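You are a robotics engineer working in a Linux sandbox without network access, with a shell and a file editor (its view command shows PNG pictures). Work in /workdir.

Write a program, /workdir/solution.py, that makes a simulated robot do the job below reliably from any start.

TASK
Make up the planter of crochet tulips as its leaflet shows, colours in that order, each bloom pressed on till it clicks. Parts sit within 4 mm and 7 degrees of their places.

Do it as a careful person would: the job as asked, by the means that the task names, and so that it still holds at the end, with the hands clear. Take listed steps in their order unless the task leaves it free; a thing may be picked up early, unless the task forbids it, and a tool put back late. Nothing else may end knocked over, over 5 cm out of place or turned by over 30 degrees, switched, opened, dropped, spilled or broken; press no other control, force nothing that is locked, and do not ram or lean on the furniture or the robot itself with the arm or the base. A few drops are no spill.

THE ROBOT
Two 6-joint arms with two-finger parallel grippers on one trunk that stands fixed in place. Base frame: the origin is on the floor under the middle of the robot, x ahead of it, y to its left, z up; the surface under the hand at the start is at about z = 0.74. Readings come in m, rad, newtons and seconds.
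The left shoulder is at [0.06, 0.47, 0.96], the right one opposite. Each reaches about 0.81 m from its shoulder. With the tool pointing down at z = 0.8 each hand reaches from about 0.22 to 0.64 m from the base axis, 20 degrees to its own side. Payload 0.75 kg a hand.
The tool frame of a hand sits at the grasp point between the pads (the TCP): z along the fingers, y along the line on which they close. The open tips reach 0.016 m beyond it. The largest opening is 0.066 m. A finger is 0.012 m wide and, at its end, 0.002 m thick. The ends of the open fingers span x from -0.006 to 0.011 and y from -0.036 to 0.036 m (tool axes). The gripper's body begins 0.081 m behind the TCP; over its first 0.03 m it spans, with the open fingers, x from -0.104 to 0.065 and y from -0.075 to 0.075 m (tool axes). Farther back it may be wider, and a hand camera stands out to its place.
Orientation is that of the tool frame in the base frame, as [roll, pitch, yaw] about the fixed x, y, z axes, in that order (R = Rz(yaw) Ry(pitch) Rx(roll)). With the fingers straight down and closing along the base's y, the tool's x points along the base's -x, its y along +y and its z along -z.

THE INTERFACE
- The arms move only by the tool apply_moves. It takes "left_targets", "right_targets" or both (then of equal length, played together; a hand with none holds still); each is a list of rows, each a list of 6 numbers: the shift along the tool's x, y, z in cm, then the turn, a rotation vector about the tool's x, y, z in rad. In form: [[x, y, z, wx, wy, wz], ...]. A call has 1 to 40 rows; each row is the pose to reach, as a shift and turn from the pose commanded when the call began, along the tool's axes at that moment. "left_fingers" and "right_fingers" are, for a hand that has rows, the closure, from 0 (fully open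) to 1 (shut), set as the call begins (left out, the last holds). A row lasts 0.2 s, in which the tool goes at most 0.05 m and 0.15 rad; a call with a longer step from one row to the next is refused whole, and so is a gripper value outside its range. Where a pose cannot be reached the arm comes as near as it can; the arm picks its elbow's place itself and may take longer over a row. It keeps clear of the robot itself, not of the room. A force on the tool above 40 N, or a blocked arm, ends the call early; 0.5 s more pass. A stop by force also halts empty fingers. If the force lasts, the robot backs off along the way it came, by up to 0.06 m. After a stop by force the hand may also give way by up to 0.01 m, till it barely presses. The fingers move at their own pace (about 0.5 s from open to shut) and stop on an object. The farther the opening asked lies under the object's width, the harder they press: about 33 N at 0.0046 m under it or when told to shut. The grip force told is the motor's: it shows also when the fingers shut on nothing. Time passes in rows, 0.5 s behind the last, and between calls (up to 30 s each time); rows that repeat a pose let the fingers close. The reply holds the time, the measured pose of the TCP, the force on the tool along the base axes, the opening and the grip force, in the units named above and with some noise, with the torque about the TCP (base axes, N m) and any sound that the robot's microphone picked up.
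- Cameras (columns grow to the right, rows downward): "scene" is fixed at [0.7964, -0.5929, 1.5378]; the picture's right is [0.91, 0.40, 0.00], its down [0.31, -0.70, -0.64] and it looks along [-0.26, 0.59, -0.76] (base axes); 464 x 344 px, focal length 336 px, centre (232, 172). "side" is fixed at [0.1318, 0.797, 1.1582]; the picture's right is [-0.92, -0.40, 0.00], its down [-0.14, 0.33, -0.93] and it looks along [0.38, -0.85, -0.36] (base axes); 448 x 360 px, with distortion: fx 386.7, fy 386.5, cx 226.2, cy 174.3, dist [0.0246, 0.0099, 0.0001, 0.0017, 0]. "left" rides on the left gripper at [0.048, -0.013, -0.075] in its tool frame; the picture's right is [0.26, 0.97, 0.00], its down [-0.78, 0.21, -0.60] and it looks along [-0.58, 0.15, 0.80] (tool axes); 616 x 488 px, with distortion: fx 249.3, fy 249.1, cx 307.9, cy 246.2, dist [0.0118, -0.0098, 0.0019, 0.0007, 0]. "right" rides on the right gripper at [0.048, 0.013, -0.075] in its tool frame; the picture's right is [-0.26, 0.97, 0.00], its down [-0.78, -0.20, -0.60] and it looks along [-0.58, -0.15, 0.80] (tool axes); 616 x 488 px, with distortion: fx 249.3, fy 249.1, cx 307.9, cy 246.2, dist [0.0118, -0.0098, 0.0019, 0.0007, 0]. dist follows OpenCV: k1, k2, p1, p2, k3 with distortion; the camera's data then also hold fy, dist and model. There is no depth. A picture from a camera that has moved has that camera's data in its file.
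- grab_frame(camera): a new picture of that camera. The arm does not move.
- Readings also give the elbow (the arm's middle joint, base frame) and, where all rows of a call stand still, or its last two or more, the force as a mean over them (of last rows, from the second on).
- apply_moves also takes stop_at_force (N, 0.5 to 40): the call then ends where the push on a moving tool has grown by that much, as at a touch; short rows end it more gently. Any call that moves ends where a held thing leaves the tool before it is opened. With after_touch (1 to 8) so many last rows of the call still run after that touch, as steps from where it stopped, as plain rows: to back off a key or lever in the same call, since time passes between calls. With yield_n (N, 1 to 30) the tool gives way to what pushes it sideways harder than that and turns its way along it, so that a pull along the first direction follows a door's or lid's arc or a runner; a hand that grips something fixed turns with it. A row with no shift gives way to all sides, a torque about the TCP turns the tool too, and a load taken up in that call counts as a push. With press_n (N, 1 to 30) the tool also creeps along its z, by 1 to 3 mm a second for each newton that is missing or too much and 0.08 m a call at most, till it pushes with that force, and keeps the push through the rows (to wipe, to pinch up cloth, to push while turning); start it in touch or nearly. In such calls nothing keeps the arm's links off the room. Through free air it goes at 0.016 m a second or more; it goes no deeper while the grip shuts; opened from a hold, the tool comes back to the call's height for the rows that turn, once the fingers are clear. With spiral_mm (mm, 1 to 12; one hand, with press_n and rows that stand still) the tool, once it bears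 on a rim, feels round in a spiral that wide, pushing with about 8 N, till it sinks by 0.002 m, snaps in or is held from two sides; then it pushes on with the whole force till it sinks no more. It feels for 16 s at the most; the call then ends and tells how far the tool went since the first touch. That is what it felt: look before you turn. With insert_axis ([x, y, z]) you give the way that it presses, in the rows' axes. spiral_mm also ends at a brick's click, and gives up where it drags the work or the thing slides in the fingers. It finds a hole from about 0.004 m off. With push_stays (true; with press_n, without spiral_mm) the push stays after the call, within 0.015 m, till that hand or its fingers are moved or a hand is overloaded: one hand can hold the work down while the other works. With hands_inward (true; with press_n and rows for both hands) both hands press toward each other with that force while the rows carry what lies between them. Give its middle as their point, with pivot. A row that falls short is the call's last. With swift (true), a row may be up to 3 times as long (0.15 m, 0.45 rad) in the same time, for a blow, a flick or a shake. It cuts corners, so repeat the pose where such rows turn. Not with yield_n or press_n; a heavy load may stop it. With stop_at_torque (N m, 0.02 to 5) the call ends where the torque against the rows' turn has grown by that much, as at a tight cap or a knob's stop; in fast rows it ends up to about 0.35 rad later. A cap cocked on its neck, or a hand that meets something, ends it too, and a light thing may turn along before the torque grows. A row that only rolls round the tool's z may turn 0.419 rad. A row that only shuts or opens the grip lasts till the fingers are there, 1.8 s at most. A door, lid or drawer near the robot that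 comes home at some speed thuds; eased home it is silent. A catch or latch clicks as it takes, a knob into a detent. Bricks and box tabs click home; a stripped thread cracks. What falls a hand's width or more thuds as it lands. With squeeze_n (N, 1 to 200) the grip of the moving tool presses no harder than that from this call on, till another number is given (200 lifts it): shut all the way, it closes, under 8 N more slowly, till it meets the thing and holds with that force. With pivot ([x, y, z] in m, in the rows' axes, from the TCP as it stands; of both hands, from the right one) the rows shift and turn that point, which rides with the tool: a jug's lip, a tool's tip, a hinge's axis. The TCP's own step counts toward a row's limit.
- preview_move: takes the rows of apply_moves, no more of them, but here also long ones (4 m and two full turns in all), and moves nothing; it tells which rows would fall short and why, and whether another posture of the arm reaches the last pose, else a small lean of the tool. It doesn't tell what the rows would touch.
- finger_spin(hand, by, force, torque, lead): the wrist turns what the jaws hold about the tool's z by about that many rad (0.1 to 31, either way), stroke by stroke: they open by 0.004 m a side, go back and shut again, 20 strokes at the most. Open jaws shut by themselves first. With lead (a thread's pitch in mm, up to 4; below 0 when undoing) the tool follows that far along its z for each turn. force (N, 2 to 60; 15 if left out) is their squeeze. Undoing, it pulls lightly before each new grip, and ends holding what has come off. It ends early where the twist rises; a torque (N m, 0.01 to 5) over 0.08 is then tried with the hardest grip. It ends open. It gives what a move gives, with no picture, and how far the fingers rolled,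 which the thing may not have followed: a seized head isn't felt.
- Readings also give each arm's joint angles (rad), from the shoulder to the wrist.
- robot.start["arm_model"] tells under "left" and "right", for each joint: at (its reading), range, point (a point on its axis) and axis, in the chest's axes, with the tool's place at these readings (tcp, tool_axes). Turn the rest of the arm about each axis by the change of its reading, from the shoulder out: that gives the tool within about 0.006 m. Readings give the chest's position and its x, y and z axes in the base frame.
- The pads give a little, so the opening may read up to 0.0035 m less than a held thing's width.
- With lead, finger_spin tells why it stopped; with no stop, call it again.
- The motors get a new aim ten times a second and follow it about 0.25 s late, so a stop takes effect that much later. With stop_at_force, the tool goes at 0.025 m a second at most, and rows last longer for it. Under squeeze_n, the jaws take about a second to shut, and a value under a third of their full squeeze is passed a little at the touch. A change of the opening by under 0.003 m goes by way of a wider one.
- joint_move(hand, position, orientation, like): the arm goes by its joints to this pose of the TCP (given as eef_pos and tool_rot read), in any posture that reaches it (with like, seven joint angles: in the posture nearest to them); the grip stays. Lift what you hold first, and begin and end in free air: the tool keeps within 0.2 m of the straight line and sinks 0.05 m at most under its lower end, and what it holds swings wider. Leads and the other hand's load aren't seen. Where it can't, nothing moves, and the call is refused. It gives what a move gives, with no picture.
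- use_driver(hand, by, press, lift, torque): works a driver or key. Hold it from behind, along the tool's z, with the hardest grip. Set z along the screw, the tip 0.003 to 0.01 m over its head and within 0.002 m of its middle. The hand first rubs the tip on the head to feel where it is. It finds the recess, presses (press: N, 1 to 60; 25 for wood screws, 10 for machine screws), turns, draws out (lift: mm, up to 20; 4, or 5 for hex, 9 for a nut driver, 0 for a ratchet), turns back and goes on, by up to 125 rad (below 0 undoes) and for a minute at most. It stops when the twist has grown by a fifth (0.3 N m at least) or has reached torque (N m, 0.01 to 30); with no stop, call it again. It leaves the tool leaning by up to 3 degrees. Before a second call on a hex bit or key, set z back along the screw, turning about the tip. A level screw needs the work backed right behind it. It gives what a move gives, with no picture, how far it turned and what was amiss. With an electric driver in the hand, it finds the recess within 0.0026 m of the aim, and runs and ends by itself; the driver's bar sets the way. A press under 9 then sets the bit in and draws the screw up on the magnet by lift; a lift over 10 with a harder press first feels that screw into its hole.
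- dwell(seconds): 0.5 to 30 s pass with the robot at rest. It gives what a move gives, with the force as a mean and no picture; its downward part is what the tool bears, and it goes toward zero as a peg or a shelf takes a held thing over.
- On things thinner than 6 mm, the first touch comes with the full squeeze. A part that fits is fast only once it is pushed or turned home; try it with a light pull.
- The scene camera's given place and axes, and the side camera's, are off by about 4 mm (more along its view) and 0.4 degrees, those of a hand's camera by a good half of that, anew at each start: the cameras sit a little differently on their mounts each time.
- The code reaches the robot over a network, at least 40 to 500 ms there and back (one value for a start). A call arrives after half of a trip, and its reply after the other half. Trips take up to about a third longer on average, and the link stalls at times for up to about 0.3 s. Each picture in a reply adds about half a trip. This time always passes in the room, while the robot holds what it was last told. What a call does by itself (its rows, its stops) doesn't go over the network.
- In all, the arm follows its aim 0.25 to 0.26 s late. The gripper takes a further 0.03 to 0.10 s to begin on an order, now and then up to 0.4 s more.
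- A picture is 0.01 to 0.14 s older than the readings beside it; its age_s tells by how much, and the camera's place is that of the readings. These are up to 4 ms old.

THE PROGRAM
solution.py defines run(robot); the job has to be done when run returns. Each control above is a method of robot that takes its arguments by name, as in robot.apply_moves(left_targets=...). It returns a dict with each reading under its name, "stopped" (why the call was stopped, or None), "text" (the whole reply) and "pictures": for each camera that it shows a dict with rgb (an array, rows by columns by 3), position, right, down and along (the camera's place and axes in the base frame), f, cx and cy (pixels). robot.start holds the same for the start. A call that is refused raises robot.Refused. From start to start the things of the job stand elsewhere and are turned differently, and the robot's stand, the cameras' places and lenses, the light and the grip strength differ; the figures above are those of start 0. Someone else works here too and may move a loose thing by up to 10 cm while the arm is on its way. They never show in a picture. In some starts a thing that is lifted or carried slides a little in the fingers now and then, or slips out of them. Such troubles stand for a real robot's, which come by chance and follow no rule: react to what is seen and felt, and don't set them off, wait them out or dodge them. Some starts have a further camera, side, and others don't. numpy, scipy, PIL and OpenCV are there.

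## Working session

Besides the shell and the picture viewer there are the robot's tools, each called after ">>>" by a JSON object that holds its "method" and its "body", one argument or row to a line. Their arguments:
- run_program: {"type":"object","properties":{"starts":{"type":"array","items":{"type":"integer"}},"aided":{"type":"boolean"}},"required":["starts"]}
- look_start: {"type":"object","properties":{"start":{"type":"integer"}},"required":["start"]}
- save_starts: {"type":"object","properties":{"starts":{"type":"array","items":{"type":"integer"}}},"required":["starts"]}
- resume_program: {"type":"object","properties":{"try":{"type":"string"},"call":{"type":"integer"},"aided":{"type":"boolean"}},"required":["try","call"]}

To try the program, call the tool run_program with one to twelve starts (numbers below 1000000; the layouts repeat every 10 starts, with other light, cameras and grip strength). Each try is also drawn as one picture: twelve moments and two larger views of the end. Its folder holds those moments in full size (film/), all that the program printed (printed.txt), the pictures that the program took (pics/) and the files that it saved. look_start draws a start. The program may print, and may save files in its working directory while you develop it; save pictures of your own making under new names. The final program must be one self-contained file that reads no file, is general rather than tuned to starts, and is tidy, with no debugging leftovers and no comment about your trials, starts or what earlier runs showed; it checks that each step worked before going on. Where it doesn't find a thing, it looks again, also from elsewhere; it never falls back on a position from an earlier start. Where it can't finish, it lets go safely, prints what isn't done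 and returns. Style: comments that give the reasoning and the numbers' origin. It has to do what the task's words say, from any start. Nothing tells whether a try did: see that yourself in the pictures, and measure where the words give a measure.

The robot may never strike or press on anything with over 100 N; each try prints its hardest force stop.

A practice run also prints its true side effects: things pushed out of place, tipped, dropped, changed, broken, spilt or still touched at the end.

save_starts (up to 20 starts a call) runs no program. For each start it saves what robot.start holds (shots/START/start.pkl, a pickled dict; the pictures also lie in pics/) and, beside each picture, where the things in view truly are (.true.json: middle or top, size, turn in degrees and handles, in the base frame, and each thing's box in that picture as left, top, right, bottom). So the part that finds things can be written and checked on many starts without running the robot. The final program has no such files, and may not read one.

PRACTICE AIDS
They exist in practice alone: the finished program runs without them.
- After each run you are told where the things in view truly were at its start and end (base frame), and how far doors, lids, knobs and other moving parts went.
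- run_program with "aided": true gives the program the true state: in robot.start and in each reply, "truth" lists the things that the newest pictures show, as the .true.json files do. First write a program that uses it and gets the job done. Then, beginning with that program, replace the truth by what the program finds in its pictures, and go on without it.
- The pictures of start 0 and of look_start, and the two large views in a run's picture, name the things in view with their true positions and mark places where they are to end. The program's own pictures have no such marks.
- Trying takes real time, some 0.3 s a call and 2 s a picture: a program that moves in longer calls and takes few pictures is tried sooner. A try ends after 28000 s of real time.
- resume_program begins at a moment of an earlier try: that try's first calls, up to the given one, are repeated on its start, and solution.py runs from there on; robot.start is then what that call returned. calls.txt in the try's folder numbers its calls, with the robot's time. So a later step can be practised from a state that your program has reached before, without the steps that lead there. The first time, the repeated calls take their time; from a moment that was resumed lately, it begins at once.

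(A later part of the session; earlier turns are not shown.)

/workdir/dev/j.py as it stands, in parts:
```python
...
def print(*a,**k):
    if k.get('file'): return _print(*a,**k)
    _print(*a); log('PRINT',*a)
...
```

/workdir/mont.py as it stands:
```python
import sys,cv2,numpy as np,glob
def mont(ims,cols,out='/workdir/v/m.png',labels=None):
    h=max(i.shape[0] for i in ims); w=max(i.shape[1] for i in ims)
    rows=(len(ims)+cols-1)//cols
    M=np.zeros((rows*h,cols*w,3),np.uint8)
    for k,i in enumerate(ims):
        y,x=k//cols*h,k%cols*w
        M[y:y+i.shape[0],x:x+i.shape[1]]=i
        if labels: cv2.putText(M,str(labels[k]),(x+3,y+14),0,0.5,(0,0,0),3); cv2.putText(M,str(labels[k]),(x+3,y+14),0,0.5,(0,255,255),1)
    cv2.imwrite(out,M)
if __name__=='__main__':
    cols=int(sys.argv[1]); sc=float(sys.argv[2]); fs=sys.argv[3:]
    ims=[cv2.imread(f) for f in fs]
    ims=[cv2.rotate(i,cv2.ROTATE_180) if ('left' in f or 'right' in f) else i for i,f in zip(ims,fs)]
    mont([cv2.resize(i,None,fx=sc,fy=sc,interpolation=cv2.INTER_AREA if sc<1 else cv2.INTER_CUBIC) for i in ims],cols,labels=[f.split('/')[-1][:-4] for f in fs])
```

View /workdir/v/m.png

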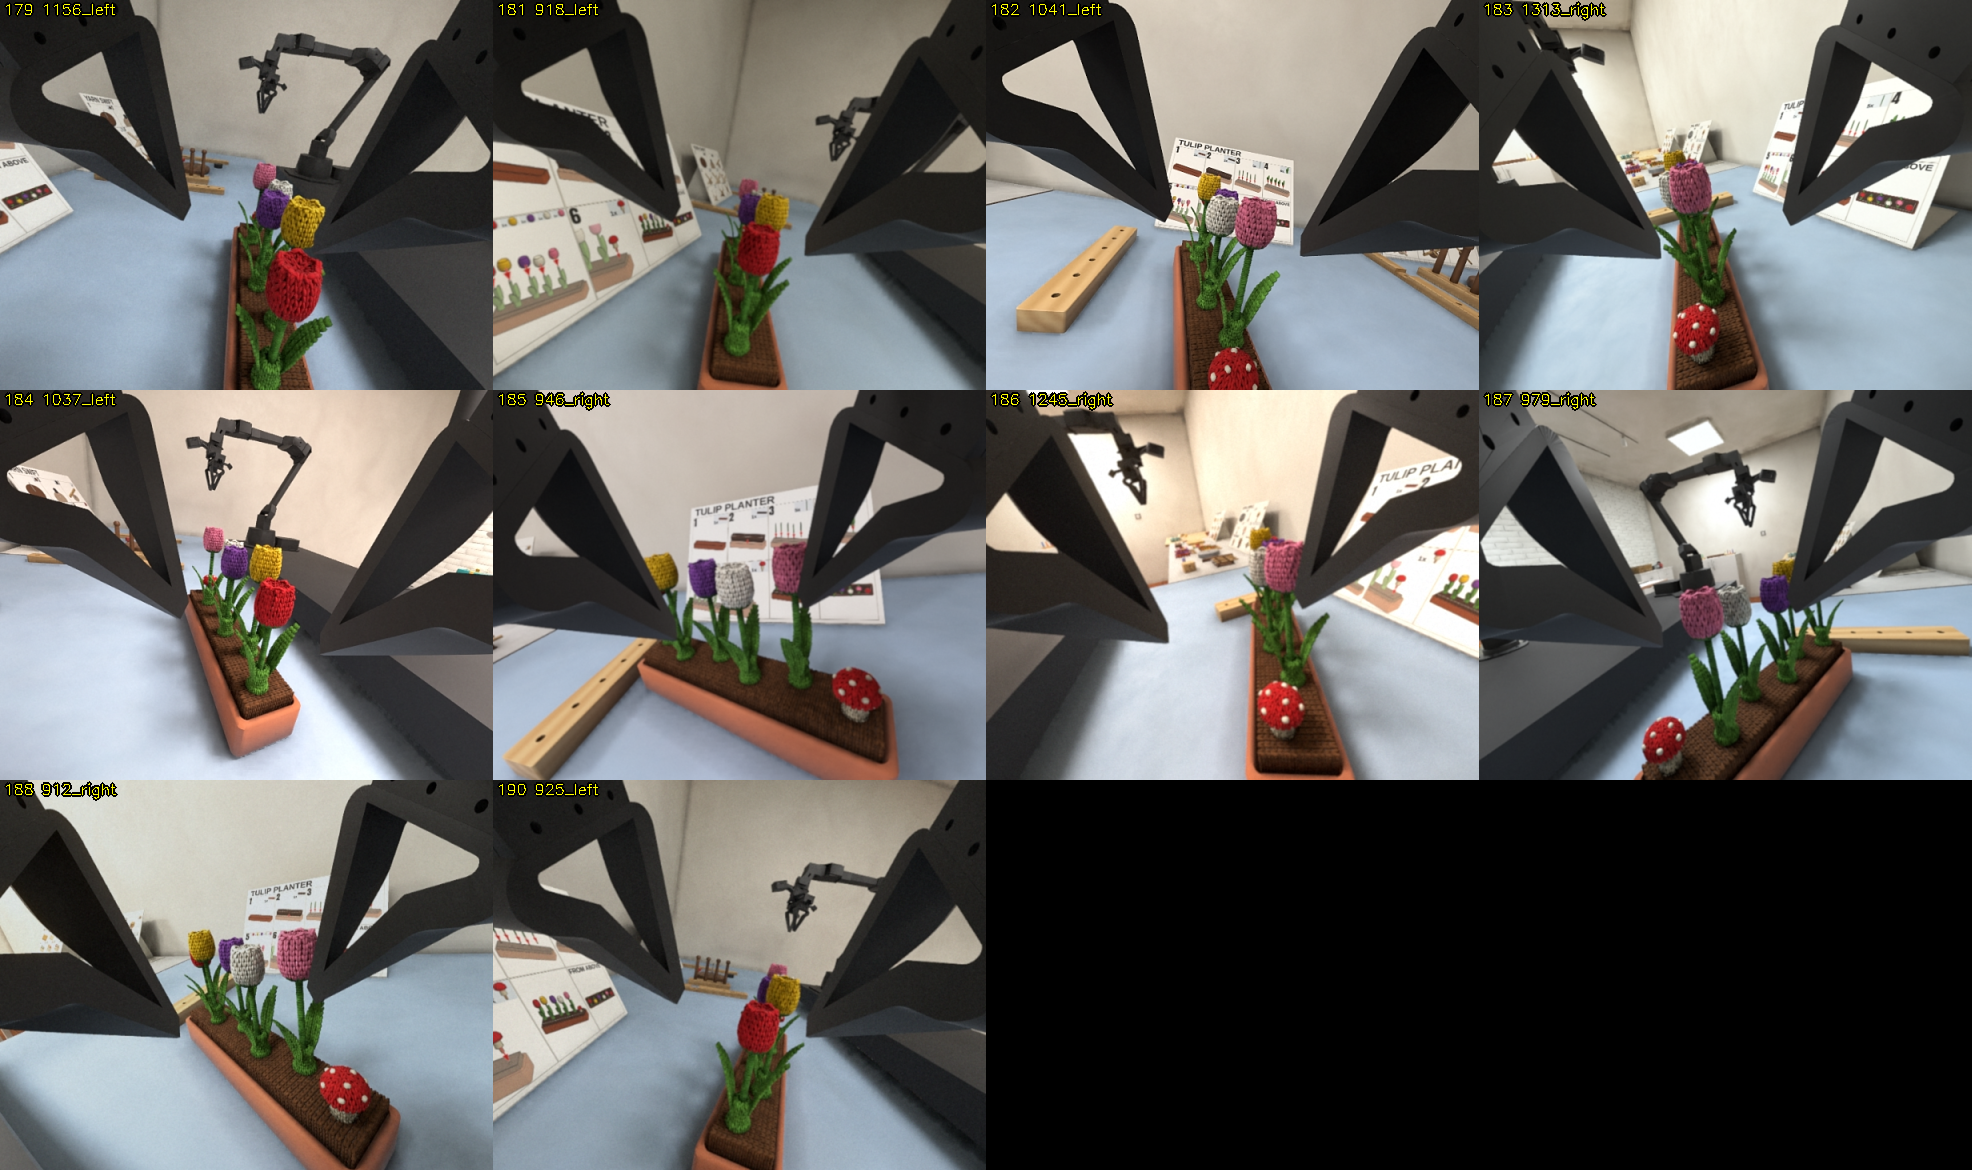

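```bash
cd /workdir; export OMP_NUM_THREADS=1; python3 mont.py 4 0.8 $(for s in 181 190; do ls runs/063_start$s/pics | grep png | sort -n | tail -4 | sed "s#^#runs/063_start$s/pics/#"; done)
cat > /tmp/meas.py <<'E'
import numpy as np
# start: pad (x,y,yaw), stems, leaves (x,y,yaw), blooms, toadstool  -- the true end states as reported
D={179:((.326,.062,-91),[(.332,-.013),(.317,.038),(.335,.087),(.32,.137),(.337,.187)],[(.334,.088,88),(.32,.137,88),(.317,.037,88),(.337,.187,85),(.333,-.013,-91)],[(.337,.187),(.32,.137),(.335,.087),(.315,-.063)]),
181:((.527,.067,101),[(.549,-.005),(.524,.041),(.53,.093),(.504,.139),(.51,.192)],[(.549,-.005,-77),(.53,.093,102),(.511,.191,102),(.524,.041,101),(.504,.14,-79)],[(.544,-.057),(.51,.192),(.504,.139),(.53,.093)]),
182:((.406,.083,11),[(.53,.099),(.478,.105),(.432,.08),(.379,.087),(.333,.061)],[(.334,.061,10),(.432,.08,-170),(.38,.086,8),(.53,.098,11),(.478,.105,11)],[(.282,.068),(.53,.099),(.478,.105),(.432,.08)]),
183:((.433,.046,75),[(.421,-.029),(.419,.024),(.447,.068),(.473,.164),(.444,.121)],[(.421,-.03,-105),(.448,.068,74),(.419,.024,77),(.444,.119,-105),(.472,.165,74)],[(.393,-.073),(.473,.165),(.444,.121),(.447,.068)]),
184:((.347,.125,97),[(.364,.051),(.342,.099),(.352,.151),(.33,.198),(.339,.25)],[(.339,.25,95),(.364,.051,99),(.352,.151,-86),(.33,.197,-83),(.342,.099,95)],[(.355,0),(.339,.25),(.33,.198),(.352,.151)]),
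185:((.524,-.031,72),[(.509,-.105),(.509,-.052),(.54,-.009),(.571,.085),(.54,.043)],[(.541,-.009,72),(.509,-.105,-108),(.51,-.052,73),(.572,.086,72),(.541,.043,-108)],[(.478,-.147),(.571,.085),(.54,.043),(.54,-.009)]),
186:((.467,-.046,-113),[(.445,-.118),(.45,-.066),(.484,-.026),(.523,.066),(.488,.026)],[(.446,-.119,67),(.523,.066,68),(.485,-.026,-112),(.489,.026,68),(.45,-.066,-112)],[(.411,-.158),(.523,.066),(.488,.026),(.484,-.026)]),
187:((.392,-.006,60),[(.361,-.075),(.372,-.024),(.411,.012),(.461,.098),(.422,.063)],[(.422,.063,-121),(.461,.098,60),(.411,.011,60),(.372,-.023,59),(.361,-.076,64)],[(.322,-.111),(.461,.098),(.422,.063),(.411,.012)]),
188:((.366,.03,-115),[(.342,-.042),(.348,.011),(.383,.049),(.426,.139),(.39,.101)],[(.342,-.042,66),(.384,.049,-115),(.348,.01,-115),(.391,.101,-115),(.425,.139,65)],[(.306,-.08),(.426,.139),(.39,.101),(.383,.049)]),
190:((.448,-.032,-109),[(.431,-.106),(.432,-.053),(.464,-.011),(.497,.083),(.466,.041)],[(.431,-.106,-109),(.465,-.011,71),(.433,-.053,-109),(.466,.041,71),(.497,.083,71)],[(.399,-.147),(.497,.083),(.466,.041),(.464,-.011)])}
H=np.c_[np.arange(-125,126,50),[8,-8]*3]/1e3
for s,(p,st,lv,rest) in D.items():
    a=np.radians(p[2]); W=H@np.array([[np.cos(a),np.sin(a)],[-np.sin(a),np.cos(a)]])+p[:2]
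    pts=np.array(st+[l[:2] for l in lv]+rest)
    off=np.linalg.norm(pts[:,None]-W,axis=-1).min(1).max()*1e3
    yaw=max(abs((l[2]-p[2]+90)%180-90) for l in lv)
    hands=min(np.linalg.norm(np.c_[pts,np.full(len(pts),.94)]-[.30,y,1.05],axis=1).min() for y in(.47,-.47))
    print(s,'worst offset %.1f mm'%off,'worst leaf turn',yaw,'deg; hand to nearest flower %.2f m'%hands)
E
python3 /tmp/meas.py; cmp solution.py runs/063_start190/solution.py && echo unchanged
```

```text
179 worst offset 1.2 mm worst leaf turn 4 deg; hand to nearest flower 0.31 m
181 worst offset 1.3 mm worst leaf turn 2 deg; hand to nearest flower 0.37 m
182 worst offset 1.3 mm worst leaf turn 3 deg; hand to nearest flower 0.41 m
183 worst offset 1.7 mm worst leaf turn 2 deg; hand to nearest flower 0.37 m
184 worst offset 1.5 mm worst leaf turn 3 deg; hand to nearest flower 0.25 m
185 worst offset 1.9 mm worst leaf turn 1 deg; hand to nearest flower 0.38 m
186 worst offset 1.3 mm worst leaf turn 1 deg; hand to nearest flower 0.35 m
187 worst offset 1.1 mm worst leaf turn 4 deg; hand to nearest flower 0.38 m
188 worst offset 1.4 mm worst leaf turn 1 deg; hand to nearest flower 0.37 m
190 worst offset 1.3 mm worst leaf turn 0 deg; hand to nearest flower 0.36 m
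unchanged
```

View /workdir/v/m.png

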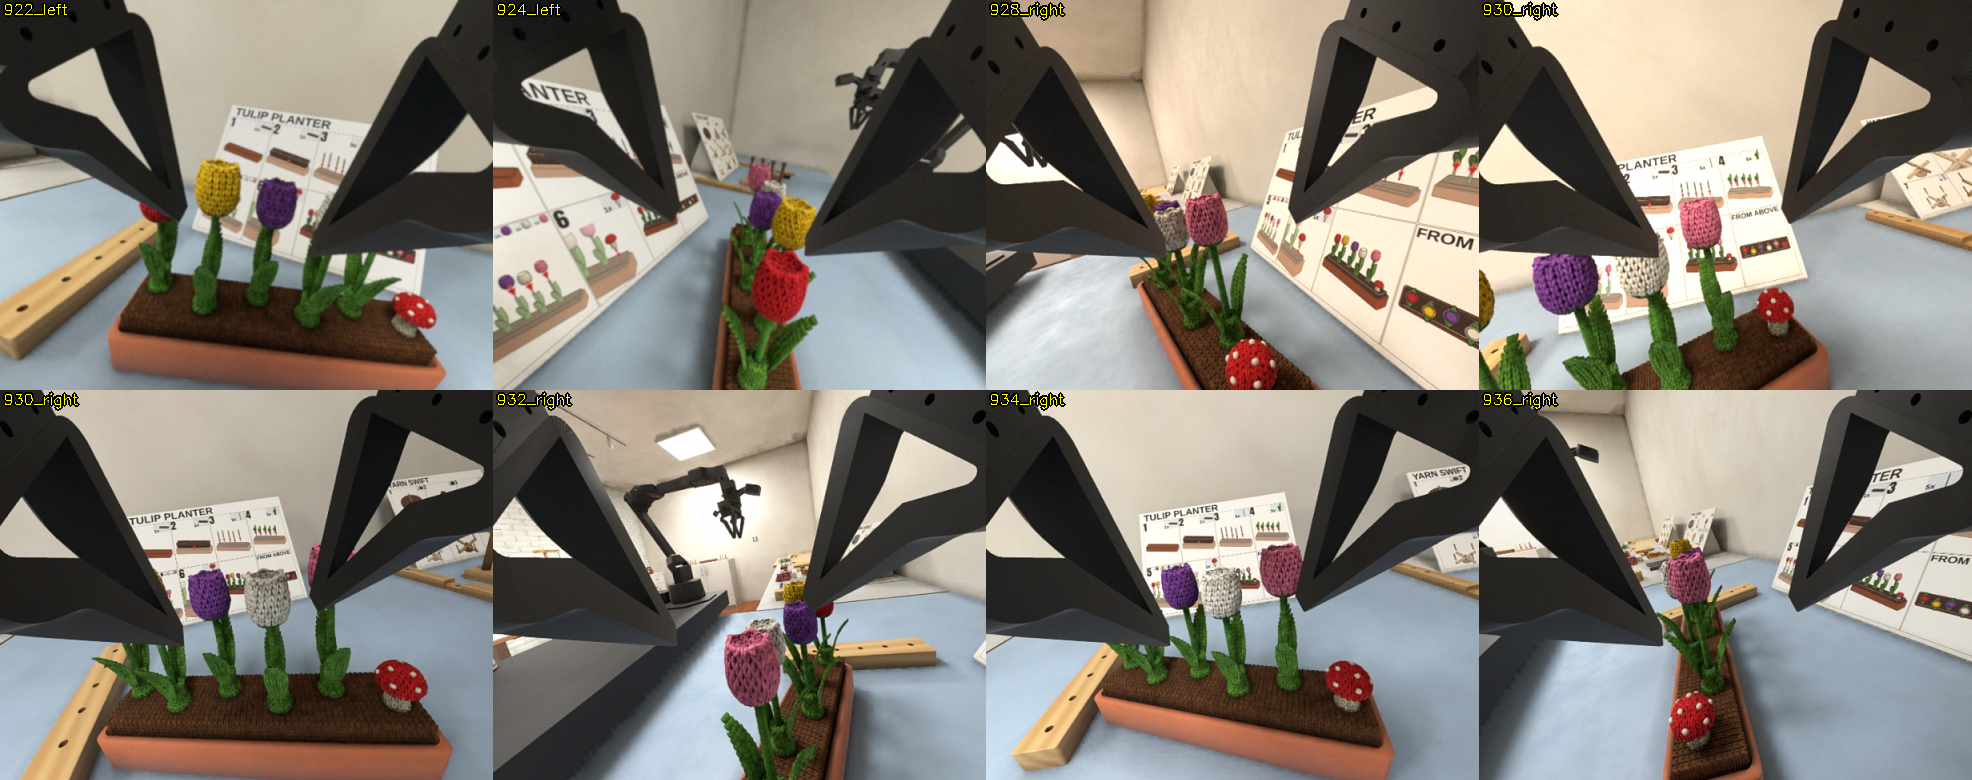

